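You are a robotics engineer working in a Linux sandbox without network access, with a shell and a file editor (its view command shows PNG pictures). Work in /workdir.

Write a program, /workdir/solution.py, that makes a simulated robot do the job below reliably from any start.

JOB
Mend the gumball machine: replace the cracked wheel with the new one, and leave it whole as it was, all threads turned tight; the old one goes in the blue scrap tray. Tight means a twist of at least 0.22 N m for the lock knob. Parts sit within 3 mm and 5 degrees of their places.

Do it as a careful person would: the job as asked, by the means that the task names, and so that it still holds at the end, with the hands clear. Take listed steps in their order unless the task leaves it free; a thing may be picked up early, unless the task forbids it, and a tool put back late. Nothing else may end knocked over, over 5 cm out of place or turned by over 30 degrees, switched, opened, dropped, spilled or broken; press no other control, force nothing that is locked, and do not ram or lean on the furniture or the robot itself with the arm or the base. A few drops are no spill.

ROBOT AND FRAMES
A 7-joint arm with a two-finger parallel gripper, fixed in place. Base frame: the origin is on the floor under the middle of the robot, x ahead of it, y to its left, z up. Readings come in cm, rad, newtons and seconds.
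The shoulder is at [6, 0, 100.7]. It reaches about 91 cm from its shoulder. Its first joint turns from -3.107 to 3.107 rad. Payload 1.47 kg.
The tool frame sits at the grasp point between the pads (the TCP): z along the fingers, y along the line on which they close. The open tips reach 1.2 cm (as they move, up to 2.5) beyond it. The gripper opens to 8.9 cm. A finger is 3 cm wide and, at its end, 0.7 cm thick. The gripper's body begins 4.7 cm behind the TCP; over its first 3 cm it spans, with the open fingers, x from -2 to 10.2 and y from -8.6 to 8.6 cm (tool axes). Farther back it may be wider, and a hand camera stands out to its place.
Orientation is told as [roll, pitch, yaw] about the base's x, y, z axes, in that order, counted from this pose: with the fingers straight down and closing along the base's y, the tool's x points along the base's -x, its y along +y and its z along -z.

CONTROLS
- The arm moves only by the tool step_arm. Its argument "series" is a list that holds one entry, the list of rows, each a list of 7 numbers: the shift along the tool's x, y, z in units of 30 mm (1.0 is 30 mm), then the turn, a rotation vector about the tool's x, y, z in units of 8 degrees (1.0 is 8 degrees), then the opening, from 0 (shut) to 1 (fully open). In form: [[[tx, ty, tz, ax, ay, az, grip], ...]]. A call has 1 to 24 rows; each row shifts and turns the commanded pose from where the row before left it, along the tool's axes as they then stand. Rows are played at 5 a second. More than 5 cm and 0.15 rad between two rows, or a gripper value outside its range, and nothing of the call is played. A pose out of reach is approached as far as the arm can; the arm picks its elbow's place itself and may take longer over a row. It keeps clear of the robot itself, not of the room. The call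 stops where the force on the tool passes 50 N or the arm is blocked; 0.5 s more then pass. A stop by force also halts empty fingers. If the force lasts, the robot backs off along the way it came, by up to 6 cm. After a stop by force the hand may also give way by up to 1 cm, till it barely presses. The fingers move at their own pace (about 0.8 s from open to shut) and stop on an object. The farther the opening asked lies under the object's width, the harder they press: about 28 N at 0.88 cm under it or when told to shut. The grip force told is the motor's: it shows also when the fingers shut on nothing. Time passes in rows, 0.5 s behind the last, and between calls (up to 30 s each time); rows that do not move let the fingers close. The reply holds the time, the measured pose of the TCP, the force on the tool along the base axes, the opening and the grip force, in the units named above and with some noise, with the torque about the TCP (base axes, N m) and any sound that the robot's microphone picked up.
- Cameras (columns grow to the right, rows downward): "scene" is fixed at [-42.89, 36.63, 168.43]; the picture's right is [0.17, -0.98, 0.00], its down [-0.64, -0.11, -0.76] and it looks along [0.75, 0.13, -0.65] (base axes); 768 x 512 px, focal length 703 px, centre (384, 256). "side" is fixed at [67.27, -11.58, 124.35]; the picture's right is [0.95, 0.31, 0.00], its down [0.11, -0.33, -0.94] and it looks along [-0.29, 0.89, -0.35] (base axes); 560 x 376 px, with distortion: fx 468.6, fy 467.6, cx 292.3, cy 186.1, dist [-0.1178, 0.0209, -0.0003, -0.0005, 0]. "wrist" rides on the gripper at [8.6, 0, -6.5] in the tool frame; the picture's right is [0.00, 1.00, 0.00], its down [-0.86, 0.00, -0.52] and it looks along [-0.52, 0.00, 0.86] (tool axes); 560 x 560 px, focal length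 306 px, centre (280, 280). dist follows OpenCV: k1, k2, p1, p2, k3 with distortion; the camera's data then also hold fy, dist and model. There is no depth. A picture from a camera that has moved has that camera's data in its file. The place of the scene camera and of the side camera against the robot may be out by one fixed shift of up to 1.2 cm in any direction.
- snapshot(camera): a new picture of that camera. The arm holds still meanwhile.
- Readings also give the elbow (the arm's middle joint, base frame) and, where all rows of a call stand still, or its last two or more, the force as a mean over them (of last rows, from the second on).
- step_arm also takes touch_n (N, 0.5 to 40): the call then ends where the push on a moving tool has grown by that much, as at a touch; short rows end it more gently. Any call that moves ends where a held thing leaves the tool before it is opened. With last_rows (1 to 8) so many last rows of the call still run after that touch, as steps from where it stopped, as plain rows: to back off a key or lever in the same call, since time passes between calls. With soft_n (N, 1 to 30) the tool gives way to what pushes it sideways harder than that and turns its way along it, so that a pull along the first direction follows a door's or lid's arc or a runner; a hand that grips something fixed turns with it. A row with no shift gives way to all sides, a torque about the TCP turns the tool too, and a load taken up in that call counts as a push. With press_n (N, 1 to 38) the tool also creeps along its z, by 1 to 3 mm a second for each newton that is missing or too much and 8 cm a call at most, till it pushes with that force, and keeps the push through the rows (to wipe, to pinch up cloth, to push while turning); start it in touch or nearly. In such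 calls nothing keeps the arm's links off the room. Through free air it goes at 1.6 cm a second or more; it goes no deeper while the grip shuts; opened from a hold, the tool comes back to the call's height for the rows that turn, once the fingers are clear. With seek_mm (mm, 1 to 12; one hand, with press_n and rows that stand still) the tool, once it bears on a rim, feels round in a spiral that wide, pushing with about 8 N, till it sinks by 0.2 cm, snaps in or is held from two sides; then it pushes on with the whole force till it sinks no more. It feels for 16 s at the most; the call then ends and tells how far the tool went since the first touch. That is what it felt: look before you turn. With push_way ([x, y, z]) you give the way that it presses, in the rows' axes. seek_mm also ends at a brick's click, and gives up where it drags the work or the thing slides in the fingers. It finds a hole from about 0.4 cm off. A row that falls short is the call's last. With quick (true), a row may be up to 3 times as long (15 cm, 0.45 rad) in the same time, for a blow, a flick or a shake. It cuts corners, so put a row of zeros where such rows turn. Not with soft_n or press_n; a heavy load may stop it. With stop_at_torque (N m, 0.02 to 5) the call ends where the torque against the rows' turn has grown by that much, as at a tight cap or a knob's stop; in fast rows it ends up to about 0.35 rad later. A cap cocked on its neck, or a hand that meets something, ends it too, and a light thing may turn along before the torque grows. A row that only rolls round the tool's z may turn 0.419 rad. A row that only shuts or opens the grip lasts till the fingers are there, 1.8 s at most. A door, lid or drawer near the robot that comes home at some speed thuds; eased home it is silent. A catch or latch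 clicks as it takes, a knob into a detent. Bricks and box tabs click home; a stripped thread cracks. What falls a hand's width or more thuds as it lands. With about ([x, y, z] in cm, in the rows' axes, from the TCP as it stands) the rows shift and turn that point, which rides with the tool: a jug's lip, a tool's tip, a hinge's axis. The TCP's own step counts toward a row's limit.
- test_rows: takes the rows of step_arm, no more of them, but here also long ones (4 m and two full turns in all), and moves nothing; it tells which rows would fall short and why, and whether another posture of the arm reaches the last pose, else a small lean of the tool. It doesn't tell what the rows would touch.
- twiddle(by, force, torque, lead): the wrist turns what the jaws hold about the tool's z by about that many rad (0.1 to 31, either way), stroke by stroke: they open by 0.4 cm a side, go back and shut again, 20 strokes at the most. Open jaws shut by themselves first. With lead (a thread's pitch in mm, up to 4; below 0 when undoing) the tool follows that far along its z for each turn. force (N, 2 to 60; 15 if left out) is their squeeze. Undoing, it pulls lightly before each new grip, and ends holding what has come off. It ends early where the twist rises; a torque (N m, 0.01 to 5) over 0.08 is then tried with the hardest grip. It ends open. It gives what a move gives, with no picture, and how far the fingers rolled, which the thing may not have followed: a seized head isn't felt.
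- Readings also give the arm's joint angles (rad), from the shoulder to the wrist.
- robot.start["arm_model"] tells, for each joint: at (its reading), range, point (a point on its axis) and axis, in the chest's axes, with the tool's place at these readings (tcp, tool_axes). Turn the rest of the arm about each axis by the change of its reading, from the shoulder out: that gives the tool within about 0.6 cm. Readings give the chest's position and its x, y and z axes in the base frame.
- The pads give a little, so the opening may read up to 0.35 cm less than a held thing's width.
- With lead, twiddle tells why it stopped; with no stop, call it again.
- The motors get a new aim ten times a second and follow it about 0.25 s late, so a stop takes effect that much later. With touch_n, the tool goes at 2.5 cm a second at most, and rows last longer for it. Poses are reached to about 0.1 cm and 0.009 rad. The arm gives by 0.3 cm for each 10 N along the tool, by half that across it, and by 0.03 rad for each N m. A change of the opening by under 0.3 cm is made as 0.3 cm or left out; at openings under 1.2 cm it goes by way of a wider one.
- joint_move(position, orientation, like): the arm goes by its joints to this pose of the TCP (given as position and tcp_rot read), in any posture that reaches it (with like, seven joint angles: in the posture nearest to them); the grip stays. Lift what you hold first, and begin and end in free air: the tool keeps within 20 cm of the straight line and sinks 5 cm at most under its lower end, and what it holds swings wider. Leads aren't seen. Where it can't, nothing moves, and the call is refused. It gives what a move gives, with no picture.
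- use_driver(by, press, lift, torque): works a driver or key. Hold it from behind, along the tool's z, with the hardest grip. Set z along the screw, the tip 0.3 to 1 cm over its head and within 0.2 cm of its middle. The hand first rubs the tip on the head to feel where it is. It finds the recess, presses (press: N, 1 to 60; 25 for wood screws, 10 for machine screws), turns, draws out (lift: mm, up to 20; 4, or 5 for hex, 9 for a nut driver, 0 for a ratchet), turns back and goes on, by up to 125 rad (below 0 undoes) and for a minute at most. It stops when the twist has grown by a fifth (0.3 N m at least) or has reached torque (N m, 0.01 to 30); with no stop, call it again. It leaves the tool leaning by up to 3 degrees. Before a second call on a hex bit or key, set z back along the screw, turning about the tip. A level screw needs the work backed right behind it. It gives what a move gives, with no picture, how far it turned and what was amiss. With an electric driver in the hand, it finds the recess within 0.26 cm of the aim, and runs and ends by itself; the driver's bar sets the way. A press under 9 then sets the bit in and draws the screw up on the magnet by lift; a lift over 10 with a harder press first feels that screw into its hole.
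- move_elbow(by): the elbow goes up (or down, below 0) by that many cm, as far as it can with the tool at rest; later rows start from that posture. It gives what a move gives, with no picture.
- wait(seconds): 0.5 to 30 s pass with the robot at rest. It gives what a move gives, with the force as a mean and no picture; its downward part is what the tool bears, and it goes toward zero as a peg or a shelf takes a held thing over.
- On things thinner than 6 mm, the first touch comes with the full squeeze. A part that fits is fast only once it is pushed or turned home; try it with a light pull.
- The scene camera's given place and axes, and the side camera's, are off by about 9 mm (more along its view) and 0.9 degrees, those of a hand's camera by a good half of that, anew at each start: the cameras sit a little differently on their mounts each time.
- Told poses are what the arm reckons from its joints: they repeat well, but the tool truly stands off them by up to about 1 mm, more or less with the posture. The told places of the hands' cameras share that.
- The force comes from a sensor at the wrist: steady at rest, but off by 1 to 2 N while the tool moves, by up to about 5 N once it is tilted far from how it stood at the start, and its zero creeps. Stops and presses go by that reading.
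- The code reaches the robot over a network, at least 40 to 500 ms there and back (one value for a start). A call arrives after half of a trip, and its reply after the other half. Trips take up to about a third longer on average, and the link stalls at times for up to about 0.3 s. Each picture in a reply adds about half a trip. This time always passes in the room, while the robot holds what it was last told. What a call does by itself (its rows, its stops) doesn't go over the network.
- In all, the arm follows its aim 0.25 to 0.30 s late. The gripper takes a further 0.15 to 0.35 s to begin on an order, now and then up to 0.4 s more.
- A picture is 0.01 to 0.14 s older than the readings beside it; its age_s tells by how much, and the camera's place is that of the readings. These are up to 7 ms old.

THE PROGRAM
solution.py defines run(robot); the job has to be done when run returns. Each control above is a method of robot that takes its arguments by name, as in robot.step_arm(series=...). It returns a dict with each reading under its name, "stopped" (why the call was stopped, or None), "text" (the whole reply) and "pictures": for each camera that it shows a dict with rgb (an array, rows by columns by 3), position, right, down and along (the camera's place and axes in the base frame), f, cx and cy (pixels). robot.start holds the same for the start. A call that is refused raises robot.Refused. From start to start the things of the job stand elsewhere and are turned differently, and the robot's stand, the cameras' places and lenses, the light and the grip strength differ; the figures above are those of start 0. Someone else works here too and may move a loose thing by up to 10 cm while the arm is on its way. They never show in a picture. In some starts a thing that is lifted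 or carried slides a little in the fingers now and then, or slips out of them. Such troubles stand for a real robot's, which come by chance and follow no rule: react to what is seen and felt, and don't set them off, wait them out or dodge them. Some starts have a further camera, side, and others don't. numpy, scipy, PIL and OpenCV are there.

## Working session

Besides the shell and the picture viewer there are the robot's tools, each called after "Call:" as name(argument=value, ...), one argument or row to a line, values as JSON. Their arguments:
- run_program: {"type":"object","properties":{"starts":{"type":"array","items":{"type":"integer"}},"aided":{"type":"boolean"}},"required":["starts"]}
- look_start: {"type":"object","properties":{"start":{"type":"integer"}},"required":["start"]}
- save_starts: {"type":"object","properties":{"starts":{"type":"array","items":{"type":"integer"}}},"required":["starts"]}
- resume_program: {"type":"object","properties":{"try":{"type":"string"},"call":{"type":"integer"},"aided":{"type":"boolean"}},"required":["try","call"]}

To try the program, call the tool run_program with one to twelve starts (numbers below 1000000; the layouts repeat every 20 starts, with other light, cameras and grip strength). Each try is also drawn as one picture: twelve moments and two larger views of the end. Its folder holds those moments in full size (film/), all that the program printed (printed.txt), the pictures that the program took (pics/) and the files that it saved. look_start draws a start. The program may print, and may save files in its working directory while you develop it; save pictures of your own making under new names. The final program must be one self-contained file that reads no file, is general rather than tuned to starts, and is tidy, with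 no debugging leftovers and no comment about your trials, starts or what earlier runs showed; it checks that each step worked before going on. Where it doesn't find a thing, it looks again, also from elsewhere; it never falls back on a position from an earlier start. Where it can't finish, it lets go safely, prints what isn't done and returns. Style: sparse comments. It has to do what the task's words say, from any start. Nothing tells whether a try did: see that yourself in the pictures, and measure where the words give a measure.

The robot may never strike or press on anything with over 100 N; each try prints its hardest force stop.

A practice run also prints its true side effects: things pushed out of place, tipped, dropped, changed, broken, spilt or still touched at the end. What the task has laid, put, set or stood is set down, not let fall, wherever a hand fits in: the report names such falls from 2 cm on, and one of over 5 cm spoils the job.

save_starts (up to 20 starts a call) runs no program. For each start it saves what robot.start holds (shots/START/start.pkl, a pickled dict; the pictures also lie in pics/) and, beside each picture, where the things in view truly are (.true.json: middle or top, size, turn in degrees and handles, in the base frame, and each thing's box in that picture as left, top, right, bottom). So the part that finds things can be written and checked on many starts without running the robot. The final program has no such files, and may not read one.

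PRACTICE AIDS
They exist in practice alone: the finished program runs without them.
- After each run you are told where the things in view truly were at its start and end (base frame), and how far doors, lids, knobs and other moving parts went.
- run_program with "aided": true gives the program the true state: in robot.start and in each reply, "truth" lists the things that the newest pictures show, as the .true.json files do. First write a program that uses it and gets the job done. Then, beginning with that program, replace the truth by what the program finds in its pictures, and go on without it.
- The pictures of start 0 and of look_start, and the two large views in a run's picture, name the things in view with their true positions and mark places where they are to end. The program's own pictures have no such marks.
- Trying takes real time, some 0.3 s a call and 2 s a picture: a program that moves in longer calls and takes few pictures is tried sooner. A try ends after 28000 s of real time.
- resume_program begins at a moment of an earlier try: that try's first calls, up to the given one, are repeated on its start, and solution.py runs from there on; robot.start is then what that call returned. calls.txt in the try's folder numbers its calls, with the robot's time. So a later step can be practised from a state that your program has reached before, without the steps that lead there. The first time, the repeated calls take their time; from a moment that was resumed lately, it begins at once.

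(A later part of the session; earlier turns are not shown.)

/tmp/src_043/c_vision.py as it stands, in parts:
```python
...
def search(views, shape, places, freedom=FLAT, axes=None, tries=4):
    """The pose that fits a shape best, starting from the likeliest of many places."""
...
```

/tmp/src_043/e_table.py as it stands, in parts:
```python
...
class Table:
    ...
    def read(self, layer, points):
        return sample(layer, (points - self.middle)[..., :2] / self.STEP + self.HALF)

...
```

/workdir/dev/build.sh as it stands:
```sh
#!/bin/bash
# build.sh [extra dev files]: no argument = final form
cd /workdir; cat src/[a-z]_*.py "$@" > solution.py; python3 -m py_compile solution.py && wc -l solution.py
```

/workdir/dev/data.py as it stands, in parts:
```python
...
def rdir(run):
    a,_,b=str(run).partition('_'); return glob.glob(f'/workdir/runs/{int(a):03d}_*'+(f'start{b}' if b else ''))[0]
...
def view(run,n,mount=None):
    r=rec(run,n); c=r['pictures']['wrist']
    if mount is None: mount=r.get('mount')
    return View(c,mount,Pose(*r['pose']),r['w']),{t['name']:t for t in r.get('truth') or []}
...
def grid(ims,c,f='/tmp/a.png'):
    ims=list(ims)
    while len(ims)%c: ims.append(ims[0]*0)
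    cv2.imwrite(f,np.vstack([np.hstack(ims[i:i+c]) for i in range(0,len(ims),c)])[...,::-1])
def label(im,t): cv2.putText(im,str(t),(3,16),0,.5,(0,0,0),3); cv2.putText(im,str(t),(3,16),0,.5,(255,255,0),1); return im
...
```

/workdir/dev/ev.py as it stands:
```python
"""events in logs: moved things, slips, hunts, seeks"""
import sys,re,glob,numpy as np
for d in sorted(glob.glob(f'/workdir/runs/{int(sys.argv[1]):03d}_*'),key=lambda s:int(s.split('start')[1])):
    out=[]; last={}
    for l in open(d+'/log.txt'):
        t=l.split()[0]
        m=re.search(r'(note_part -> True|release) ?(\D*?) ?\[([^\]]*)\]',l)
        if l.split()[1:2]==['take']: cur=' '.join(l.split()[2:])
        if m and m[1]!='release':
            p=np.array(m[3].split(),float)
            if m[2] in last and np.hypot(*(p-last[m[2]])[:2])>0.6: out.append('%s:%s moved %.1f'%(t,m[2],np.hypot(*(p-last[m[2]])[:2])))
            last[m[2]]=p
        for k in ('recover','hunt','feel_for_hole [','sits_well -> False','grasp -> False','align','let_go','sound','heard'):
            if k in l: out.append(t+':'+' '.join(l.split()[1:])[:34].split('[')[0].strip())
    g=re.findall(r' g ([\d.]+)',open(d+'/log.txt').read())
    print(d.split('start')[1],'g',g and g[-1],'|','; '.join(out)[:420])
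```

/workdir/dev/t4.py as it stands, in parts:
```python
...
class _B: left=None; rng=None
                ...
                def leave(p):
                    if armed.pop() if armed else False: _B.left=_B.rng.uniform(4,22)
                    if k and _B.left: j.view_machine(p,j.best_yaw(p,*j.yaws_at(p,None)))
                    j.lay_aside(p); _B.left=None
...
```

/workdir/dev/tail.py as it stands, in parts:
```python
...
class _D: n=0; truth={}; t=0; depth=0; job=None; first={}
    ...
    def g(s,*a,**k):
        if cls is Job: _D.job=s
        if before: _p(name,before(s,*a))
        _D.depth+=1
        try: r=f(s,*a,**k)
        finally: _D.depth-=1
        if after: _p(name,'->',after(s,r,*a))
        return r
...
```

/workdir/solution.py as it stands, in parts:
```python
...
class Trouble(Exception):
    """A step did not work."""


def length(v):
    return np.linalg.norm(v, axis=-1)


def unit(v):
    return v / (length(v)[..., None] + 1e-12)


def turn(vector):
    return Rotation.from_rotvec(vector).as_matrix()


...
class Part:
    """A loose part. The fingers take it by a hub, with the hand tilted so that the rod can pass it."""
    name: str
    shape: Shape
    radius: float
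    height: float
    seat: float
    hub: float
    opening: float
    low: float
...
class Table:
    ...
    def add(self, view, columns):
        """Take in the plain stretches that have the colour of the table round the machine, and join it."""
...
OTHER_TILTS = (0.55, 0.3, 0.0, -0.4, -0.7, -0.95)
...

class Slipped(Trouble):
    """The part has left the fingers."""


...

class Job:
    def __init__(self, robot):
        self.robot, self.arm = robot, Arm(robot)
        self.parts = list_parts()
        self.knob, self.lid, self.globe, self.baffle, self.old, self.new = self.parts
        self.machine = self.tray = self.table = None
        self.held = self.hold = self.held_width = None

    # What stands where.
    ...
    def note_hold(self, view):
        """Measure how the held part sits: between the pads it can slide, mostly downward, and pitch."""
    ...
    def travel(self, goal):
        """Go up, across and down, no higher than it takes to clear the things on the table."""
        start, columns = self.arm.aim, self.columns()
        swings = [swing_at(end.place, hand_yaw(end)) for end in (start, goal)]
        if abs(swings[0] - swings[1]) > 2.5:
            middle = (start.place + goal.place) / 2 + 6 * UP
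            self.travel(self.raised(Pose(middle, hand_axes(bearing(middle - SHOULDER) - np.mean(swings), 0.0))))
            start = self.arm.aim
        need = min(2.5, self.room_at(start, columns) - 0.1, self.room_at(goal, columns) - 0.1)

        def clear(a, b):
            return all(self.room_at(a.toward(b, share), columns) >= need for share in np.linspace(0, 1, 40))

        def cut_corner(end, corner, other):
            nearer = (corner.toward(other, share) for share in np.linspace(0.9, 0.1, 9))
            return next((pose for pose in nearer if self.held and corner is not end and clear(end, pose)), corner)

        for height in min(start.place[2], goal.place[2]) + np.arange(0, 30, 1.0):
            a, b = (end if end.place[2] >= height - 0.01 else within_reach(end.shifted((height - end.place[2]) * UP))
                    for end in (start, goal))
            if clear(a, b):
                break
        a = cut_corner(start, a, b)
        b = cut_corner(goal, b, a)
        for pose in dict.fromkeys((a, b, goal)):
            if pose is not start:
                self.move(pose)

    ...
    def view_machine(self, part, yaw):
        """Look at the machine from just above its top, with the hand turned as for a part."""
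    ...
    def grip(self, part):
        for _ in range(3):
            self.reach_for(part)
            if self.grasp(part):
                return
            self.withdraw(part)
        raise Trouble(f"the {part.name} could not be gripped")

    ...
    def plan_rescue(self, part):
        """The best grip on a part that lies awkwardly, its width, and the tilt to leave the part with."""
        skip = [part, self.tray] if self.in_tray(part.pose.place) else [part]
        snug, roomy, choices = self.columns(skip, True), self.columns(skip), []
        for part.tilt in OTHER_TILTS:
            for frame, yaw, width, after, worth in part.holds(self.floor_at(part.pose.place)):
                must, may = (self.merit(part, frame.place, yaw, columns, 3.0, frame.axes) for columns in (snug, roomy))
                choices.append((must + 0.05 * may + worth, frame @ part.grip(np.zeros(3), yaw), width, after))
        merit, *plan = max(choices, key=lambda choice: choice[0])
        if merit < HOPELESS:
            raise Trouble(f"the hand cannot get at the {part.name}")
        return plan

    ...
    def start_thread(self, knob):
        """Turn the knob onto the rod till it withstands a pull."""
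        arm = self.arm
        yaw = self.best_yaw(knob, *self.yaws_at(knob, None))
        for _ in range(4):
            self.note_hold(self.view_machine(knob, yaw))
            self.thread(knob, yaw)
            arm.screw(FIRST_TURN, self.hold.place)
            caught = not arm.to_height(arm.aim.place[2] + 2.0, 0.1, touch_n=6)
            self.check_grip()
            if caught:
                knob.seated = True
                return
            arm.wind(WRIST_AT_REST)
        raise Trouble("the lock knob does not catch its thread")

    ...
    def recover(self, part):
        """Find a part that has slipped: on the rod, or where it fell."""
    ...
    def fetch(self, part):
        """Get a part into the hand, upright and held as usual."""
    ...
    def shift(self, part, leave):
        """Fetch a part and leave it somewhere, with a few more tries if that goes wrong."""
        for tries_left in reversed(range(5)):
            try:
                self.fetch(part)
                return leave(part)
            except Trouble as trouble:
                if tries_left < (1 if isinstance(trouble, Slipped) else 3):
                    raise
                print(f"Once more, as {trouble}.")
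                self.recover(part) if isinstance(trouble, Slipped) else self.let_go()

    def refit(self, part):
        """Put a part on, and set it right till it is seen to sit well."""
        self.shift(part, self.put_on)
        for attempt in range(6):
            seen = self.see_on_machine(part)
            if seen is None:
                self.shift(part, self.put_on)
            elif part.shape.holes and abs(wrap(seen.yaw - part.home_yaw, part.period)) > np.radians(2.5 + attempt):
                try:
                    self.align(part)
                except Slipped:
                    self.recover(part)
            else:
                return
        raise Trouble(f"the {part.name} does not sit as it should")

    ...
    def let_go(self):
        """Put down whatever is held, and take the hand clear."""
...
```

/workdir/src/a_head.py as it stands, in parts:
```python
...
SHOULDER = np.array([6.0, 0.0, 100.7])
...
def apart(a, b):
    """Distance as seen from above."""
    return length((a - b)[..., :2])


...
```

```bash
cd /workdir; python3 dev/ev.py 45 | cut -c1-330; grep -n "globe" runs/045_start86/log.txt | cut -c1-190; grep -n " lid" runs/045_start82/log.txt | cut -c1-190
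```

```text
48 g 24.6 | 422:align new wheel; 489:feel_for_hole; 506:align baffle plate; 625:feel_for_hole; 659:recover lock knob; 663:hunt lock knob; 710:hunt lock knob; 775:lock knob moved 22.7; 816:>; 818:recover lock knob; 822:hunt lock knob; 849:lock knob moved 8.3; 886:feel_for_hole
51 g 28.6 | 384:align new wheel; 548:feel_for_hole
53 g 24.7 | 379:new wheel moved 4.9; 417:feel_for_hole; 441:align new wheel; 512:feel_for_hole; 534:feel_for_hole
57 g 28.8 | 342:align new wheel; 442:feel_for_hole; 497:feel_for_hole; 542:feel_for_hole
80 g 28.8 | 466:feel_for_hole; 513:feel_for_hole
81 g 28.8 | 496:feel_for_hole; 531:globe moved 9.2; 628:feel_for_hole
82 g 24.6 | 489:lid moved 5.1; 527:feel_for_hole
83 g 28.7 | 596:feel_for_hole; 660:feel_for_hole
84 g 24.6 | 353:hunt baffle plate; 415:baffle plate moved 8.5; 544:feel_for_hole
85 g 28.7 | 407:align new wheel; 484:align baffle plate; 606:feel_for_hole
86 g 28.8 | 173:recover lid; 357:align new wheel; 395:recover baffle plate; 399:hunt baffle plate; 533:feel_for_hole
87 g 28.7 | 222:>; 222:recover globe; 523:feel_for_hole
65: 203  take globe
69: 221  lay_aside globe
76: 235   note_part -> True globe [37.51 59.01 73.89] sc 0.45 yaw 6 lean 0.0 ERR [ 0.11 -0.09 -0.11] (true yaw -38.0 tilt 0)
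174: 461  take globe
176: 465   note_part -> True globe [37.51 58.98 73.89] sc 0.45 yaw 6 lean 0.0 ERR [ 0.11 -0.12 -0.11] (true yaw -38.0 tilt 0)
178: 469   note_part -> True globe [37.52 59.   73.89] sc 0.44 yaw 6 lean 0.0 ERR [ 0.12 -0.1  -0.11] (true yaw -38.0 tilt 0)
180: 474   note_part -> True globe [37.53 58.99 73.89] sc 0.41 yaw 6 lean 0.0 ERR [ 0.13 -0.11 -0.11] (true yaw -38.0 tilt 0)
182: 478  put_on globe
192: 502  see_seated -> globe [35.39 43.04 80.95] sc 0.51 yaw -0 lean 0.0 ERR [ 0.09 -0.06 -0.05] (true yaw -51.0 tilt 0)
40: 185  take lid
44: 199  lay_aside lid
51: 214   note_part -> True lid [26.07 42.5  73.96] sc 0.72 yaw 24 lean 0.0 ERR [ 0.07 -0.1  -0.04] (true yaw -20.0 tilt 0)
151: 476  take lid
153: 480   note_part -> True lid [26.07 42.47 73.96] sc 0.85 yaw 24 lean 0.0 ERR [ 0.07 -0.13 -0.04] (true yaw -20.0 tilt 0)
155: 484   note_part -> True lid [26.06 42.5  73.96] sc 0.77 yaw 24 lean 0.0 ERR [ 0.06 -0.1  -0.04] (true yaw -20.0 tilt 0)
157: 489   note_part -> True lid [29.8  46.03 73.96] sc 0.81 yaw 24 lean 0.0 ERR [-0.   -0.17 -0.04] (true yaw -20.0 tilt 0)
159: 495   note_part -> True lid [29.83 46.01 73.96] sc 0.88 yaw 24 lean 0.0 ERR [ 0.03 -0.19 -0.04] (true yaw -20.0 tilt 0)
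161: 498   note_part -> True lid [29.83 45.99 73.96] sc 0.79 yaw 24 lean 0.0 ERR [ 0.03 -0.21 -0.04] (true yaw -20.0 tilt 0)
163: 503   note_part -> True lid [29.8  46.03 73.96] sc 0.68 yaw 24 lean 0.0 ERR [ 0.   -0.17 -0.04] (true yaw -20.0 tilt 0)
165: 507  put_on lid
169: 512   thread lid
183: 541  see_seated -> lid [38.88 39.46 90.32] sc 0.68 yaw 0 lean 0.0 ERR [-0.02 -0.14  0.02] (true yaw 26.0 tilt 0)
```

Call:
run_program(
  starts=[88,89,90,91,92,93,94,95,96,97,98,99],
  aided=true,
)

```text
start 88: the program ran to its end; ended at 900 s after 521 calls; force stops 0; side effects: none; picture: runs/046_start88/film.png
truly, at the start (base frame, cm): new wheel middle [46.4, 42.3, 75.0], turned -47.0 degrees; baffle plate middle [49.5, 29.0, 81.5], turned -45.0 degrees; clear globe middle [49.5, 29.0, 85.9], turned -45.0 degrees; globe lid middle [49.5, 29.0, 91.3], turned -45.0 degrees; lock knob middle [49.5, 29.0, 93.4], turned -45.0 degrees; cracked wheel middle [49.5, 29.0, 79.6], turned -45.0 degrees; blue scrap tray top [33.1, 53.0, 74.4], turned -22.0 degrees; blue scrap tray middle [33.1, 53.0, 75.1], turned -22.0 degrees
truly, at the end (base frame, cm): new wheel middle [49.5, 29.0, 79.6], turned -45.0 degrees; baffle plate middle [49.5, 29.0, 81.5], turned -45.0 degrees; clear globe middle [49.5, 29.0, 85.9], turned -45.0 degrees; globe lid middle [49.5, 29.0, 91.3], turned -49.0 degrees; lock knob middle [49.5, 29.0, 93.4], turned 84.0 degrees; cracked wheel middle [33.4, 53.1, 75.4], turned -15.0 degrees; blue scrap tray top [33.1, 53.0, 74.4], turned -22.0 degrees; machine body middle [49.1, 28.6, 83.7], turned -45.0 degrees; blue scrap tray middle [33.1, 53.0, 75.1], turned -22.0 degrees
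Once more, as the lock knob does not catch its thread.
The machine is mended.

start 89: the program ran to its end; ended at 702 s after 449 calls; force stops 0; side effects: none; picture: runs/046_start89/film.png
truly, at the start (base frame, cm): new wheel middle [35.3, 58.6, 75.0], turned -72.0 degrees; baffle plate middle [46.0, 46.7, 81.5], turned -45.0 degrees; clear globe middle [46.0, 46.7, 85.9], turned -45.0 degrees; globe lid middle [46.0, 46.7, 91.3], turned -45.0 degrees; lock knob middle [46.0, 46.7, 93.4], turned -45.0 degrees; cracked wheel middle [46.0, 46.7, 79.6], turned -45.0 degrees; blue scrap tray top [19.6, 66.5, 74.4], turned -48.0 degrees
truly, at the end (base frame, cm): new wheel middle [46.0, 46.7, 79.6], turned -44.0 degrees; baffle plate middle [45.9, 46.7, 81.5], turned -46.0 degrees; clear globe middle [46.0, 46.6, 85.9], turned -39.0 degrees; globe lid middle [46.0, 46.7, 91.3], turned -43.0 degrees; lock knob middle [46.0, 46.7, 93.4], turned 65.0 degrees; cracked wheel middle [19.7, 66.7, 75.4], turned -16.0 degrees; blue scrap tray top [19.6, 66.5, 74.4], turned -48.0 degrees; machine body middle [45.6, 46.3, 83.7], turned -45.0 degrees
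The machine is mended.

start 90: the program ran to its end; ended at 755 s after 451 calls; force stops 0; side effects: none; picture: runs/046_start90/film.png
truly, at the start (base frame, cm): new wheel middle [36.3, 62.8, 75.0], turned -57.0 degrees; baffle plate middle [46.0, 53.7, 81.5], turned -45.0 degrees; clear globe middle [46.0, 53.7, 85.9], turned -45.0 degrees; globe lid middle [46.0, 53.7, 91.3], turned -45.0 degrees; lock knob middle [46.0, 53.7, 93.4], turned -45.0 degrees; cracked wheel middle [46.0, 53.7, 79.6], turned -45.0 degrees; blue scrap tray top [29.6, 77.8, 74.4], turned -52.0 degrees; department 1 key middle [54.8, -8.7, 92.7], slid to -0.0 (shut 0.0, open 0.3); department 2 key middle [53.6, -9.9, 92.7], slid to -0.0 (shut 0.0, open 0.3); double zero key middle [57.1, -6.5, 92.7], slid to -0.0 (shut 0.0, open 0.3); department 3 key middle [52.4, -11.2, 92.7], slid to -0.0 (shut 0.0, open 0.3); department 4 key middle [51.1, -12.4, 92.7], slid to -0.0 (shut 0.0, open 0.3); number 0 key middle [58.9, -4.6, 92.7], slid to -0.0 (shut 0.0, open 0.3); department 5 key middle [56.1, -10.0, 93.1], slid to -0.0 (shut 0.0, open 0.3); department 6 key middle [54.9, -11.3, 93.1], slid to -0.0 (shut 0.0, open 0.3); number 3 key middle [58.4, -7.8, 93.2], slid to -0.0 (shut 0.0, open 0.3)
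truly, at the end (base frame, cm): new wheel middle [45.9, 53.7, 79.6], turned -45.0 degrees; baffle plate middle [45.9, 53.7, 81.5], turned -44.0 degrees; clear globe middle [45.9, 53.9, 85.9], turned -46.0 degrees; globe lid middle [46.0, 53.8, 91.3], turned -44.0 degrees; lock knob middle [46.0, 53.8, 93.4], turned 73.0 degrees; cracked wheel middle [29.8, 77.9, 75.4], turned -1.0 degrees; blue scrap tray top [29.6, 77.8, 74.4], turned -52.0 degrees; machine body middle [45.6, 53.4, 83.7], turned -45.0 degrees
truly, parts that move: department 1 key slides from 0 (shut) to 3 (open) mm: -0 at the start, -0 to -0 on the way, -0 at the end; department 2 key slides from 0 (shut) to 3 (open) mm: -0 at the start, -0 to -0 on the way, -0 at the end; double zero key slides from 0 (shut) to 3 (open) mm: -0 at the start, -0 to -0 on the way, -0 at the end; department 3 key slides from 0 (shut) to 3 (open) mm: -0 at the start, -0 to -0 on the way, -0 at the end; department 4 key slides from 0 (shut) to 3 (open) mm: -0 at the start, -0 to -0 on the way, -0 at the end; number 0 key slides from 0 (shut) to 3 (open) mm: -0 at the start, -0 to -0 on the way, -0 at the end; department 5 key slides from 0 (shut) to 3 (open) mm: -0 at the start, -0 to -0 on the way, -0 at the end; department 6 key slides from 0 (shut) to 3 (open) mm: -0 at the start, -0 to -0 on the way, -0 at the end
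The machine is mended.

start 91: the program ran to its end; ended at 678 s after 472 calls; force stops 0; side effects: none; picture: runs/046_start91/film.png
truly, at the start (base frame, cm): new wheel middle [18.7, 43.2, 75.0], turned -180.0 degrees; baffle plate middle [38.9, 32.5, 81.5], turned -45.0 degrees; clear globe middle [38.9, 32.5, 85.9], turned -45.0 degrees; globe lid middle [38.9, 32.5, 91.3], turned -45.0 degrees; lock knob middle [38.9, 32.5, 93.4], turned -45.0 degrees; cracked wheel middle [38.9, 32.5, 79.6], turned -45.0 degrees; blue scrap tray top [26.7, 54.4, 74.4], turned -48.0 degrees; blue scrap tray middle [26.7, 54.4, 75.1], turned -48.0 degrees
truly, at the end (base frame, cm): new wheel middle [38.8, 32.5, 79.6], turned -164.0 degrees; baffle plate middle [38.7, 32.5, 81.5], turned -44.0 degrees; clear globe middle [38.8, 32.5, 85.9], turned -43.0 degrees; globe lid middle [38.8, 32.5, 91.3], turned -42.0 degrees; lock knob middle [38.8, 32.5, 93.4], turned 90.0 degrees; cracked wheel middle [26.9, 54.4, 75.4], turned -24.0 degrees; blue scrap tray top [26.7, 54.4, 74.4], turned -48.0 degrees; machine body middle [38.4, 32.1, 83.7], turned -44.0 degrees; blue scrap tray middle [26.7, 54.4, 75.1], turned -48.0 degrees
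truly, parts that move: drawer lock key turns from 0 (shut) to 90 (open) degrees: 0 at the start, 0 to 0 on the way, 0 at the end
The machine is mended.

start 92: the program ran to its end; ended at 1226 s after 638 calls; force stops 0; side effects: none; picture: runs/046_start92/film.png
truly, at the start (base frame, cm): new wheel middle [29.0, 60.1, 75.0], turned -49.0 degrees; baffle plate middle [38.9, 46.7, 81.5], turned -45.0 degrees; clear globe middle [38.9, 46.7, 85.9], turned -45.0 degrees; globe lid middle [38.9, 46.7, 91.3], turned -45.0 degrees; lock knob middle [38.9, 46.7, 93.4], turned -45.0 degrees; cracked wheel middle [38.9, 46.7, 79.6], turned -45.0 degrees; blue scrap tray top [19.5, 72.6, 74.4], turned -61.0 degrees; machine body middle [38.5, 46.3, 83.7], turned -45.0 degrees
truly, at the end (base frame, cm): new wheel middle [38.9, 46.7, 79.6], turned -45.0 degrees; baffle plate middle [38.9, 46.7, 81.5], turned -45.0 degrees; clear globe middle [65.2, 58.2, 78.9], turned -68.0 degrees; globe lid middle [5.9, 71.7, 75.0], turned 5.0 degrees; lock knob middle [21.8, 61.7, 75.0], turned 125.0 degrees; cracked wheel middle [19.7, 72.7, 75.4], turned -15.0 degrees; blue scrap tray top [19.5, 72.6, 74.4], turned -61.0 degrees; gumball machine leaflet middle [59.3, 80.6, 87.3], turned -38.0 degrees; machine body middle [38.5, 46.3, 83.7], turned -45.0 degrees
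truly, parts that move: drawer lock key turns from 0 (shut) to 90 (open) degrees: 0 at the start, 0 to 0 on the way, 0 at the end
Once more, as the globe slipped out of the fingers.
Once more, as the globe could not be picked up.
Stopped: the globe could not be picked up. Not done: fit the globe; fit the lid; screw the lock knob on; tighten the lock knob; look the machine over.

start 93: the program ran to its end; ended at 800 s after 504 calls; force stops 0; side effects: none; picture: runs/046_start93/film.png
truly, at the start (base frame, cm): new wheel middle [29.3, 55.0, 75.0], turned -147.0 degrees; baffle plate middle [38.9, 46.7, 81.5], turned -45.0 degrees; clear globe middle [38.9, 46.7, 85.9], turned -45.0 degrees; globe lid middle [38.9, 46.7, 91.3], turned -45.0 degrees; lock knob middle [38.9, 46.7, 93.4], turned -45.0 degrees; cracked wheel middle [38.9, 46.7, 79.6], turned -45.0 degrees; blue scrap tray top [15.6, 66.1, 74.4], turned -44.0 degrees; machine body middle [38.5, 46.3, 83.7], turned -45.0 degrees
truly, at the end (base frame, cm): new wheel middle [38.9, 46.6, 79.6], turned 74.0 degrees; baffle plate middle [38.8, 46.7, 81.5], turned -44.0 degrees; clear globe middle [38.9, 46.7, 85.9], turned -40.0 degrees; globe lid middle [38.9, 46.7, 91.3], turned -45.0 degrees; lock knob middle [38.9, 46.7, 93.4], turned 62.0 degrees; cracked wheel middle [15.7, 66.3, 75.4], turned -15.0 degrees; blue scrap tray top [15.6, 66.1, 74.4], turned -44.0 degrees; machine body middle [38.5, 46.3, 83.7], turned -45.0 degrees
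The machine is mended.

start 94: the program ran to its end; ended at 706 s after 427 calls; force stops 0; side effects: none; picture: runs/046_start94/film.png
truly, at the start (base frame, cm): new wheel middle [27.0, 45.4, 75.0], turned 114.0 degrees; baffle plate middle [35.3, 36.1, 81.5], turned -45.0 degrees; clear globe middle [35.3, 36.1, 85.9], turned -45.0 degrees; globe lid middle [35.3, 36.1, 91.3], turned -45.0 degrees; lock knob middle [35.3, 36.1, 93.4], turned -45.0 degrees; cracked wheel middle [35.3, 36.1, 79.6], turned -45.0 degrees; blue scrap tray top [15.7, 62.1, 74.4], turned -55.0 degrees; minus key middle [52.2, -18.4, 92.7], slid to -0.0 (shut 0.0, open 0.3); void key middle [51.0, -19.7, 92.7], slid to -0.0 (shut 0.0, open 0.3); drawer lock key middle [30.8, -13.4, 82.8], turned to 0.0 degrees (shut 0.0, open 90.0); escape key middle [53.5, -19.7, 93.1], slid to -0.0 (shut 0.0, open 0.3); refund key middle [52.3, -21.0, 93.1], slid to -0.0 (shut 0.0, open 0.3); number 0 key middle [48.3, -22.3, 92.7], slid to -0.0 (shut 0.0, open 0.3); coin middle [39.6, -15.8, 82.1], turned 81.0 degrees; paid in key middle [54.8, -21.1, 93.6], slid to -0.0 (shut 0.0, open 0.3); number 1 key middle [50.2, -23.0, 93.2], slid to -0.0 (shut 0.0, open 0.3)
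truly, at the end (base frame, cm): new wheel middle [35.4, 36.1, 79.6], turned 75.0 degrees; baffle plate middle [35.4, 36.1, 81.5], turned -46.0 degrees; clear globe middle [35.4, 36.1, 85.9], turned -45.0 degrees; globe lid middle [35.4, 36.1, 91.3], turned -44.0 degrees; lock knob middle [35.4, 36.1, 93.4], turned 78.0 degrees; cracked wheel middle [15.9, 62.2, 75.4], turned -20.0 degrees; blue scrap tray top [15.7, 62.1, 74.4], turned -55.0 degrees; machine body middle [35.0, 35.7, 83.7], turned -45.0 degrees
truly, parts that move: minus key slides from 0 (shut) to 3 (open) mm: -0 at the start, -0 to -0 on the way, -0 at the end; void key slides from 0 (shut) to 3 (open) mm: -0 at the start, -0 to -0 on the way, -0 at the end; drawer lock key turns from 0 (shut) to 90 (open) degrees: 0 at the start, 0 to 0 on the way, 0 at the end; escape key slides from 0 (shut) to 3 (open) mm: -0 at the start, -0 to -0 on the way, -0 at the end; refund key slides from 0 (shut) to 3 (open) mm: -0 at the start, -0 to -0 on the way, -0 at the end; number 0 key slides from 0 (shut) to 3 (open) mm: -0 at the start, -0 to -0 on the way, -0 at the end; paid in key slides from 0 (shut) to 3 (open) mm: -0 at the start, -0 to -0 on the way, -0 at the end; number 1 key slides from 0 (shut) to 3 (open) mm: -0 at the start, -0 to -0 on the way, -0 at the end
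The machine is mended.

start 95: the program ran to its end; ended at 637 s after 451 calls; force stops 0; side effects: none; picture: runs/046_start95/film.png
truly, at the start (base frame, cm): new wheel middle [32.2, 58.3, 75.0], turned -32.0 degrees; baffle plate middle [35.4, 43.1, 81.5], turned -45.0 degrees; clear globe middle [35.4, 43.1, 85.9], turned -45.0 degrees; globe lid middle [35.4, 43.1, 91.3], turned -45.0 degrees; lock knob middle [35.4, 43.1, 93.4], turned -45.0 degrees; cracked wheel middle [35.4, 43.1, 79.6], turned -45.0 degrees; blue scrap tray top [10.0, 62.4, 74.4], turned -36.0 degrees; machine body middle [35.0, 42.7, 83.7], turned -45.0 degrees
truly, at the end (base frame, cm): new wheel middle [35.4, 43.1, 79.6], turned -44.0 degrees; baffle plate middle [35.3, 43.2, 81.5], turned -45.0 degrees; clear globe middle [35.3, 43.1, 85.9], turned -45.0 degrees; globe lid middle [35.4, 43.1, 91.3], turned -45.0 degrees; lock knob middle [35.4, 43.1, 93.4], turned 166.0 degrees; cracked wheel middle [10.1, 62.5, 75.4], turned -10.0 degrees; blue scrap tray top [10.0, 62.4, 74.4], turned -36.0 degrees; machine body middle [35.0, 42.7, 83.7], turned -45.0 degrees
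The machine is mended.

start 96: the program ran to its end; ended at 844 s after 522 calls; force stops 0; side effects: none; picture: runs/046_start96/film.png
truly, at the start (base frame, cm): new wheel middle [30.7, 41.4, 75.0], turned -42.0 degrees; baffle plate middle [46.0, 32.5, 81.5], turned -45.0 degrees; clear globe middle [46.0, 32.5, 85.9], turned -45.0 degrees; globe lid middle [46.0, 32.5, 91.3], turned -45.0 degrees; lock knob middle [46.0, 32.5, 93.4], turned -45.0 degrees; cracked wheel middle [46.0, 32.5, 79.6], turned -45.0 degrees; blue scrap tray top [26.6, 58.0, 74.4], turned -59.0 degrees; machine body middle [45.6, 32.1, 83.7], turned -45.0 degrees
truly, at the end (base frame, cm): new wheel middle [45.9, 32.5, 79.6], turned -45.0 degrees; baffle plate middle [45.9, 32.6, 81.5], turned -45.0 degrees; clear globe middle [45.9, 32.6, 85.9], turned -45.0 degrees; globe lid middle [46.0, 32.5, 91.3], turned -15.0 degrees; lock knob middle [45.9, 32.5, 93.4], turned 89.0 degrees; cracked wheel middle [26.8, 58.2, 75.4], turned -18.0 degrees; blue scrap tray top [26.6, 58.0, 74.4], turned -59.0 degrees; machine body middle [45.6, 32.1, 83.7], turned -45.0 degrees
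Once more, as the lid slipped out of the fingers.
Once more, as the lid slipped out of the fingers.
The machine is mended.

start 97: the program ran to its end; ended at 894 s after 472 calls; force stops 0; side effects: none; picture: runs/046_start97/film.png
truly, at the start (base frame, cm): new wheel middle [32.1, 48.9, 75.0], turned 43.0 degrees; baffle plate middle [38.9, 39.6, 81.5], turned -45.0 degrees; clear globe middle [38.9, 39.6, 85.9], turned -45.0 degrees; globe lid middle [38.9, 39.6, 91.3], turned -45.0 degrees; lock knob middle [38.9, 39.6, 93.4], turned -45.0 degrees; cracked wheel middle [38.9, 39.6, 79.6], turned -45.0 degrees; blue scrap tray top [13.2, 58.2, 74.4], turned -49.0 degrees; blue scrap tray middle [13.2, 58.2, 75.1], turned -49.0 degrees; machine body middle [38.5, 39.2, 83.7], turned -45.0 degrees
truly, at the end (base frame, cm): new wheel middle [38.8, 39.6, 79.6], turned 75.0 degrees; baffle plate middle [38.9, 39.6, 81.5], turned -45.0 degrees; clear globe middle [38.9, 39.7, 85.9], turned -45.0 degrees; globe lid middle [38.9, 39.6, 91.3], turned -44.0 degrees; lock knob middle [38.9, 39.6, 93.4], turned 63.0 degrees; cracked wheel middle [13.4, 57.9, 75.4], turned -83.0 degrees; blue scrap tray top [13.2, 58.2, 74.4], turned -49.0 degrees; machine body middle [38.5, 39.2, 83.7], turned -45.0 degrees
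The machine is mended.

start 98: the program ran to its end; ended at 865 s after 485 calls; force stops 0; side effects: none; picture: runs/046_start98/film.png
truly, at the start (base frame, cm): new wheel middle [27.9, 47.5, 75.0], turned -109.0 degrees; baffle plate middle [38.9, 32.5, 81.5], turned -45.0 degrees; clear globe middle [38.9, 32.5, 85.9], turned -45.0 degrees; globe lid middle [38.9, 32.5, 91.3], turned -45.0 degrees; lock knob middle [38.9, 32.5, 93.4], turned -45.0 degrees; cracked wheel middle [38.9, 32.5, 79.6], turned -45.0 degrees; blue scrap tray top [13.4, 54.4, 74.4], turned -45.0 degrees; machine body middle [38.5, 32.1, 83.7], turned -45.0 degrees
truly, at the end (base frame, cm): new wheel middle [38.9, 32.5, 79.6], turned -165.0 degrees; baffle plate middle [38.9, 32.5, 81.5], turned -45.0 degrees; clear globe middle [38.9, 32.6, 85.9], turned -43.0 degrees; globe lid middle [38.9, 32.6, 91.3], turned -58.0 degrees; lock knob middle [38.9, 32.5, 93.4], turned 80.0 degrees; cracked wheel middle [13.7, 54.7, 75.4], turned -2.0 degrees; blue scrap tray top [13.4, 54.5, 74.4], turned -45.0 degrees; machine body middle [38.5, 32.2, 83.7], turned -45.0 degrees
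Once more, as the lid slipped out of the fingers.
The machine is mended.

start 99: the program ran to its end; ended at 650 s after 458 calls; force stops 0; side effects: none; picture: runs/046_start99/film.png
truly, at the start (base frame, cm): new wheel middle [39.3, 38.7, 75.0], turned 51.0 degrees; baffle plate middle [53.0, 32.5, 81.5], turned -45.0 degrees; clear globe middle [53.0, 32.5, 85.9], turned -45.0 degrees; globe lid middle [53.0, 32.5, 91.3], turned -45.0 degrees; lock knob middle [53.0, 32.5, 93.4], turned -45.0 degrees; cracked wheel middle [53.0, 32.5, 79.6], turned -45.0 degrees; blue scrap tray top [34.8, 57.6, 74.4], turned -68.0 degrees
truly, at the end (base frame, cm): new wheel middle [53.1, 32.5, 79.6], turned 75.0 degrees; baffle plate middle [53.1, 32.5, 81.5], turned -45.0 degrees; clear globe middle [53.1, 32.4, 85.9], turned -42.0 degrees; globe lid middle [53.1, 32.5, 91.3], turned -46.0 degrees; lock knob middle [53.0, 32.5, 93.4], turned 64.0 degrees; cracked wheel middle [35.1, 57.6, 75.4], turned -25.0 degrees; blue scrap tray top [34.8, 57.6, 74.4], turned -68.0 degrees; machine body middle [52.6, 32.1, 83.7], turned -45.0 degrees
The machine is mended.
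```

```bash
cd /workdir; python3 dev/ev.py 46 | cut -c1-260; sed -n '/screw_on/,$p' runs/046_start88/log.txt | cut -c1-180 | head -64; sed -n '/put_on globe/,$p' runs/046_start92/log.txt | grep -v "look s" | cut -c1-200 | head -20
```

```text
88 g 28.7 | 434:align baffle plate; 552:feel_for_hole; 672:let_go; 690:lock knob moved 26.5
89 g 26.7 | 397:feel_for_hole; 458:feel_for_hole
90 g 21.6 | 
91 g 28.7 | 343:align new wheel
92 g 28.6 | 412:>; 413:recover globe; 417:hunt globe; 464:grasp -> False w 6.97 F; 496:grasp -> False w 7.04 F; 510:hunt globe; 576:grasp -> False w 7.04 F; 591:hunt globe; 655:grasp -> False w 7.0 F; 670:hunt globe; 714:grasp -> False w 7.0 F; 745:grasp -> Fa
93 g 28.7 | 365:new wheel moved 8.7; 400:new wheel moved 5.1; 609:feel_for_hole
94 g 28.6 | 504:feel_for_hole
95 g 28.6 | 
96 g 23.8 | 22:hunt blue tray; 229:recover lid; 247:recover lid; 452:align new wheel; 623:feel_for_hole
97 g 28.6 | 493:feel_for_hole; 521:align baffle plate; 653:feel_for_hole
98 g 23.9 | 205:>; 206:recover lid; 211:hunt lid; 644:feel_for_hole
99 g 28.9 | 390:globe moved 5.1; 457:feel_for_hole
 582  screw_on lock knob
 589     look s54 [49.58 29.07 97.37] j [ 0.1  0.2  0.5  1.8 -0.1  1.2 -1.5]
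 589   note_machine -> True [49.6  29.07 74.08] sc 0.62 yaw -0 lean 0.0 ERR [0.14 0.12 0.08] (true yaw -45.0 tilt 0)
 589   note_hold -> hold [0.18 0.04 3.64] [49.53 29.26 93.73] sc 0.41 yaw -142 lean 0.2 ERR [ 0.43 -0.54 -0.07] (true yaw 112.0 tilt 13)
 589   thread lock knob
 592      look s55 [49.69 28.93 98.16] j [ 0.1  0.2  0.5  1.8 -0.1  1.2 -1.5]
 592    note_hold -> hold [0.18 0.05 3.67] [49.64 29.12 94.49] sc 0.38 yaw -142 lean 0.2 ERR [ 0.44 -0.48 -0.11] (true yaw 112.0 tilt 13)
 608     roll -2.04 T 0.01 z 98.36 F [-0.3  0.  -1.2] k 116.0 94.8 m -45.0 
 610     look s56 [49.65 28.95 98.34] j [ 0.1  0.2  0.5  1.8 -0.1  1.2 -1.5]
 610   note_machine -> True [49.6  29.08 74.08] sc 0.63 yaw -0 lean 0.0 ERR [0.14 0.12 0.08] (true yaw -45.0 tilt 0)
 610   note_hold -> hold [0.18 0.08 3.66] [49.63 29.13 94.68] sc 0.37 yaw -142 lean 0.1 ERR [ 0.43 -0.47 -0.02] (true yaw 112.0 tilt 14)
 610   thread lock knob
 613      look s57 [49.61 28.92 98.15] j [ 0.1  0.2  0.5  1.8 -0.1  1.2 -1.5]
 613    note_hold -> hold [0.16 0.08 3.67] [49.6  29.09 94.48] sc 0.40 yaw -142 lean 0.1 ERR [ 0.5  -0.51 -0.12] (true yaw 112.0 tilt 14)
 629     roll -2.03 T 0.01 z 98.36 F [-0.2  0.2 -1.2] k 116.0 94.8 m -45.0 
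 632     look s58 [49.57 28.87 98.34] j [ 0.2  0.2  0.5  1.8 -0.1  1.2 -1.5]
 632   note_machine -> True [49.57 29.07 74.08] sc 0.63 yaw -0 lean 0.0 ERR [0.12 0.12 0.08] (true yaw -45.0 tilt 0)
 632   note_hold -> hold [0.17 0.07 3.65] [49.55 29.06 94.69] sc 0.39 yaw -142 lean 0.2 ERR [ 0.45 -0.44 -0.11] (true yaw 112.0 tilt 13)
 632   thread lock knob
 634      look s59 [49.57 28.85 98.14] j [ 0.2  0.2  0.5  1.8 -0.1  1.2 -1.5]
 634    note_hold -> hold [0.16 0.07 3.67] [49.57 29.04 94.47] sc 0.38 yaw -142 lean 0.3 ERR [ 0.47 -0.46 -0.03] (true yaw 112.0 tilt 13)
 650     roll -2.04 T 0.02 z 98.38 F [-0.4 -0.5 -1. ] k 116.0 94.8 m -45.0 
 653     look s60 [49.6  29.   98.31] j [ 0.2  0.2  0.4  1.8 -0.1  1.2 -1.5]
 653   note_machine -> True [49.6  29.08 74.08] sc 0.63 yaw -0 lean 0.0 ERR [0.15 0.13 0.08] (true yaw -45.0 tilt 0)
 653   note_hold -> hold [0.15 0.08 3.67] [49.6  29.17 94.64] sc 0.39 yaw -142 lean 0.2 ERR [ 0.5  -0.53 -0.06] (true yaw 112.0 tilt 14)
 653   thread lock knob
 656      look s61 [49.58 28.98 98.15] j [ 0.2  0.2  0.4  1.8 -0.1  1.2 -1.5]
 656    note_hold -> hold [0.17 0.09 3.66] [49.57 29.17 94.49] sc 0.41 yaw -142 lean 0.2 ERR [ 0.47 -0.53 -0.11] (true yaw 112.0 tilt 14)
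 672     roll -2.04 T 0.01 z 98.36 F [-0.3  0.  -0.9] k 115.0 94.8 m -45.0 
 672  let_go 
 673   lay_aside lock knob
 673    find_spot -> [45.59 42.11 74.08]
 679      look s62 [45.55 41.88 82.22] j [ 0.4  0.6  0.4  1.8 -0.3  0.9 -1.4]
 679    note_hold -> hold [0.18 0.09 3.64] [45.47 42.07 78.58] sc 0.36 yaw -129 lean 0.4 ERR [ 0.57 -0.33 -0.02] (true yaw 125.0 tilt 14)
 684      > [45.64, 41.85, 77.41] F [-0.3, 0.0, -0.2] w 2.64 stopped in row 14: the force on the tool changed by as much as was asked; the commanded pose now lies on the row's line
 684    release [45.56 42.04 73.77] sc 0.00 yaw -129 lean 0.4 ERR [ 0.56 -0.36 -0.03] (true yaw 125.0 tilt 13) F [-0.3  0.  -0.2]
 690      look s63 [45.65 41.84 81.91] j [ 0.4  0.6  0.5  1.8 -0.3  0.9 -1.4]
 690    note_part -> True lock knob [45.29 42.23 74.08] sc 0.74 yaw -129 lean 0.0 ERR [0.09 0.13 0.08] (true yaw 125.0 tilt 0)
 699  take lock knob
 702     look s64 [45.31 42.25 89.15] j [ 0.4  0.5  0.5  1.7 -0.3  1.  -1.4]
 702   note_part -> True lock knob [45.3  42.23 74.08] sc 0.65 yaw -129 lean 0.0 ERR [0.1  0.13 0.08] (true yaw 125.0 tilt 0)
 705     look s65 [45.32 42.22 81.43] j [ 0.4  0.6  0.5  1.8 -0.3  0.9 -1.4]
 705   note_part -> True lock knob [45.29 42.25 74.08] sc 0.71 yaw -129 lean 0.0 ERR [0.09 0.15 0.08] (true yaw 125.0 tilt 0)
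 711     look s66 [45.28 42.24 76.9 ] j [ 0.4  0.7  0.4  1.8 -0.4  0.8 -1.3]
 711   note_part -> True lock knob [45.28 42.23 74.08] sc 0.77 yaw -129 lean 0.0 ERR [0.08 0.13 0.08] (true yaw 125.0 tilt 0)
 713   grasp -> True w 2.64 F [-0.3  0.  -0.3] hold [-0.01 -0.    2.81] g 28.7
 715  screw_on lock knob
 720     look s67 [49.61 29.13 97.45] j [ 0.2  0.2  0.5  1.8 -0.1  1.2 -1.5]
 720   note_machine -> True [49.58 29.1  74.08] sc 0.65 yaw -0 lean 0.0 ERR [0.13 0.15 0.08] (true yaw -45.0 tilt 0)
 720   note_hold -> hold [0.09 0.05 2.8 ] [49.6  29.25 94.65] sc 0.56 yaw -142 lean 0.2 ERR [0.1  0.05 0.15] (true yaw 112.0 tilt 0)
 720   thread lock knob
 723      look s68 [49.6  29.   97.28] j [ 0.2  0.2  0.5  1.8 -0.1  1.1 -1.5]
 723    note_hold -> hold [0.09 0.06 2.75] [49.6  29.15 94.54] sc 0.56 yaw -142 lean 0.3 ERR [0.1  0.15 0.14] (true yaw 112.0 tilt 1)
 728      > [49.55, 28.97, 95.89] F [-1.3, 0.6, -1.5] w 2.64 stopped in row 12: the force on the tool changed by as much as was asked; the commanded pose now lies on the row's line
 734     > [49.52, 29.05, 95.87] F [-1.7, -2.9, -1.2] w 2.64 stopped in row 7: the force on the tool changed by as much as was asked; the commanded pose now lies on the row's line,
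 741   grasp -> True w 2.68 F [-1.3 -2.6 -0.2] hold [0.08 0.   2.85] g 28.7
 747     roll 4.54 T 0.03 z 95.85 F [-0.3  0.6  2.7] k 95.0 92.9 m -45.0 
 754   grasp -> True w 2.68 F [-0.9 -1.4 -0.8] hold [-0.08  0.    2.87] g 28.7
 758     roll 4.54 T 0.04 z 95.78 F [-2.6 -2.5  3.5] k -168.0 92.8 m -45.0 
 768   grasp -> True w 2.64 F [-0.2 -0.1 -0.3] hold [-0.05 -0.    2.74] g 28.7
 771     roll 4.54 T 0.03 z 95.57 F [0.3 0.5 2.2] k -72.0 92.7 m -45.0 
 779   grasp -> True w 2.64 F [1.8 1.3 0.4] hold [ 0.06 -0.    2.8 ] g 28.7
 786     roll 4.54 T 0.03 z 95.55 F [0.2 3.  1.7] k 24.0 92.7 m -45.0 
 795   grasp -> True w 2.68 F [-0.9 -1.5 -0.4] hold [0.   0.   2.68] g 28.7
 410  put_on globe
 412     > [47.85, 51.6, 100.89] F [-0.3, -0.4, 0.3] w 0.0 stopped in row 6: the held thing left the tool; the commanded pose is now the measured one heard: thud
 413  recover globe
 417   hunt globe
 429    study [66.82 57.92 73.95] sc 0.35 yaw -0 lean 0.0 ERR [ 1.72 -0.68  1.65] (true yaw -83.0 tilt 160)
 442    study -> True globe [65.16 59.97 75.76] sc 0.34 yaw 0 lean 20.4 ERR [0.06 1.37 3.46] (true yaw -83.0 tilt 160) mid [65.17 58.26 80.35]
 442  take globe
 442  rescue globe
 442   plan_rescue -> [64.68 55.83 86.35] yaw 14 z [ 0.49  0.46 -0.74] w 5.15 after 0.55
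 464   grasp -> False w 6.97 F [-0.8 -0.8  0.5] hold [ 3.53  0.   10.66] g 28.6
 466  study [65.16 59.97 75.76] sc 0.34 yaw 0 lean 20.4 ERR [ 3.06 -1.33  1.76] (true yaw -77.0 tilt 180)
 474  study -> True globe [63.67 61.39 75.65] sc 0.34 yaw 1 lean 20.2 ERR [1.57 0.09 1.65] (true yaw -77.0 tilt 180) mid [61.97 61.37 80.25]
 474  take globe
 474  rescue globe
 474   plan_rescue -> [59.32 60.8  86.15] yaw -124 z [ 0.65  0.5  -0.57] w 5.15 after -0.7
 496   grasp -> False w 7.04 F [-0.8 -1.   0.7] hold [ 3.53  0.   10.66] g 28.6
 497  study [63.67 61.39 75.65] sc 0.34 yaw 1 lean 20.2 ERR [-0.53  2.29  1.85] (true yaw -89.0 tilt 172)
 510  study -> False globe [65.05 59.83 73.95] sc 0.21 yaw 1 lean 0.0 ERR [0.85 0.73 0.15] (true yaw -89.0 tilt 172) mid [65.05 59.83 78.85]
 510  hunt globe
 525   study [65.29 59.41 73.95] sc 0.36 yaw -0 lean 0.0 ERR [1.09 0.31 0.15] (true yaw -89.0 tilt 172)
```

```bash
cd /workdir; python3 - <<'E'
import sys; sys.path.insert(0,'dev'); from data import *
ims=[]
for run in ('43_65','43_69','43_72','43_79','46_92'):
    L=open(rdir(run)+'/log.txt').read()
    i=L.rfind('DROP globe') if 'DROP globe' in L else L.find('recover globe')
    import re
    s=L[i:]; k=s.find('study [')
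    n=int(re.search(r'look s(\d+)',s[k:])[1])
    v,t=view(run,n+1); g=t.get('clear globe'); m=rec(run,n)['machine']
    print(run,n,g and {k:g[k] for k in g if k in('centre','yaw','tilt','axis','up','size')},'machine',m,'dist',g and apart(np.array(g['centre']),SHOULDER).round(1))
    ims.append(label(cv2.resize(v.rgb,(400,400)),run))
print(g)
grid(ims,3)
E
```

```text
43_65 15 {'centre': [47.9, 59.7, 78.9], 'size': [10.6, 10.6, 9.8], 'yaw': 72.0, 'tilt': 99} machine [49.45 29.03 73.93] dist 72.9
43_69 16 {'centre': [56.7, 45.6, 78.9], 'size': [10.6, 10.6, 9.8], 'yaw': -13.0, 'tilt': 121} machine [45.95 46.83 73.98] dist 68.2
43_72 56 {'centre': [43.3, 71.2, 78.9], 'size': [10.6, 10.6, 9.8], 'yaw': 51.0, 'tilt': 121} machine [38.88 46.56 73.91] dist 80.4
43_79 17 {'centre': [36.6, 69.3, 79.3], 'size': [10.6, 10.6, 9.8], 'yaw': 66.0, 'tilt': 80} machine [53.07 32.65 73.92] dist 75.8
46_92 40 {'centre': [65.1, 58.6, 79.5], 'size': [10.6, 10.6, 9.8], 'yaw': -83.0, 'tilt': 160} machine [38.95 46.8  73.95] dist 83.2
{'name': 'clear globe', 'centre': [65.1, 58.6, 79.5], 'size': [10.6, 10.6, 9.8], 'yaw': -83.0, 'tilt': 160, 'foot_top_z': [72.3, 86.6]}
```

View /tmp/a.png

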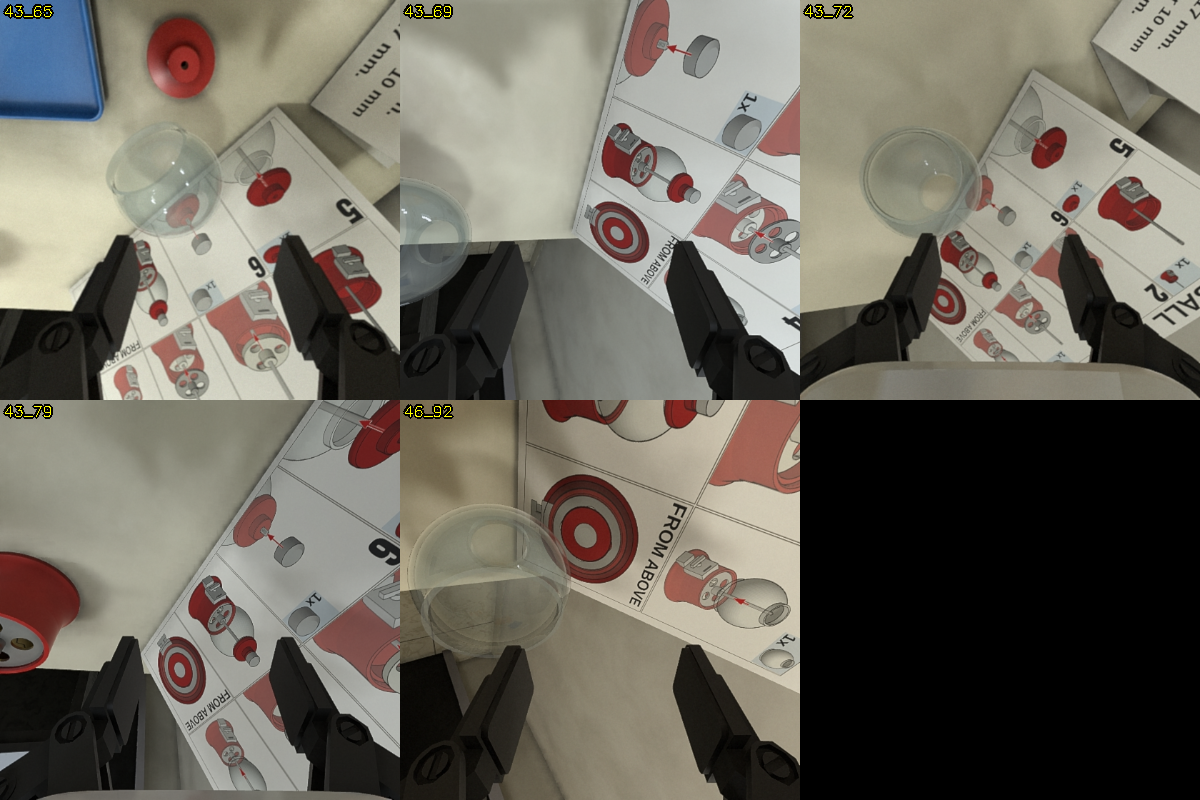

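```bash
cd /workdir; cp -r src /tmp/src_046; python3 - <<'E'
import sys; sys.path.insert(0,'dev'); from sub import *
cut('f','''class Slipped(Trouble):''','''class Job:''','')
sub('a','''    """A step did not work."""
''','''    """A step did not work."""


class Slipped(Trouble):
    """The part has left the fingers."""


class Stuck(Trouble):
    """The arm has fallen short of a pose."""


class Awkward(Trouble):
    """A part lies so that the hand cannot take it as usual."""
''')
cut('f','''        for tries_left in reversed(range(5)):''','''    def refit(''','''        mishaps = []
        while True:
            try:
                self.fetch(part)
                return leave(part)
            except Trouble as trouble:
                slipped = isinstance(trouble, Slipped)
                if mishaps.count(slipped) == (5 if slipped else 2):
                    raise
                mishaps.append(slipped)
                print(f"Once more, as {trouble}.")
            if slipped:
                self.recover(part)
            else:
                self.let_go()

''')
sub('f','''        for _ in range(4):
            self.note_hold(self.view_machine(knob, yaw))''','''        for _ in range(3):
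            self.note_hold(self.view_machine(knob, yaw))''')
sub('f','''        for part.tilt in OTHER_TILTS:
''','''        for tilt in OTHER_TILTS:
            part.tilt = tilt
''')
sub('b','''    """A loose part. The fingers take it by a hub, with the hand tilted so that the rod can pass it."""''',
'''    """A part of the machine, with its underside at the height seat when it is in place.

    The fingers take it by a hub of the width given, with the hand tilted so that the rod can pass it.
    """''')
sub('f','''        """Go up, across and down, no higher than it takes to clear the things on the table."""''','''        """Go up, across and down, no higher and no farther than it takes to clear the things on the table."""''')
E
dev/build.sh; awk 'length>120' solution.py; python3 - <<'E'
import ast,re
s=open('/workdir/solution.py').read(); t=ast.parse(s)
names=set()
for n in ast.walk(t):
    if isinstance(n,(ast.FunctionDef,ast.ClassDef)): names.add(n.name)
    if isinstance(n,ast.Name) and isinstance(n.ctx,ast.Store): names.add(n.id)
    if isinstance(n,ast.alias): names.add(n.asname or n.name)
    if isinstance(n,ast.arg): names.add(n.arg)
    if isinstance(n,ast.Attribute) and isinstance(n.ctx,ast.Store): names.add(n.attr)
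print([n for n in names if len(re.findall(r'\b'+n+r'\b',s))<2])
for f in ast.walk(t):
    if isinstance(f,ast.FunctionDef):
        st={n.id for n in ast.walk(f) if isinstance(n,ast.Name) and isinstance(n.ctx,ast.Store)}|{a.arg for a in f.args.args}
        ld={n.id for n in ast.walk(f) if isinstance(n,ast.Name) and isinstance(n.ctx,ast.Load)}
        if st-ld-{'_'}: print(f.name,st-ld-{'_'})
E
grep -n "^# ---\|^class \|^def " solution.py | head -5; grep -n -B3 -A1 "^# ---" solution.py | head -50
```

```text
1613 solution.py
['__post_init__', '__matmul__']
best_yaw {'self'}
24:class Trouble(Exception):
28:class Slipped(Trouble):
32:class Stuck(Trouble):
36:class Awkward(Trouble):
40:def length(v):
122-        return float(np.arccos(np.clip(self.axes[2, 2], -1, 1)))
123-
124-
125:# ---------------------------------------------------------------- the parts
126-
--
258-            Part("new wheel", *wheel, seated=False)]
259-
260-
261:# ---------------------------------------------------------------- pictures
262-
--
546-    return best_of(trays) if trays else None
547-
548-
549:# ---------------------------------------------------------------- the arm
550-
--
672-    return np.array(balls)
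673-
674-
675:# ---------------------------------------------------------------- room on the table
676-
--
746-        return self.cells[::2, ::2][self.margins[::2, ::2] > radius]
747-
748-
749:# ---------------------------------------------------------------- the job
750-
```

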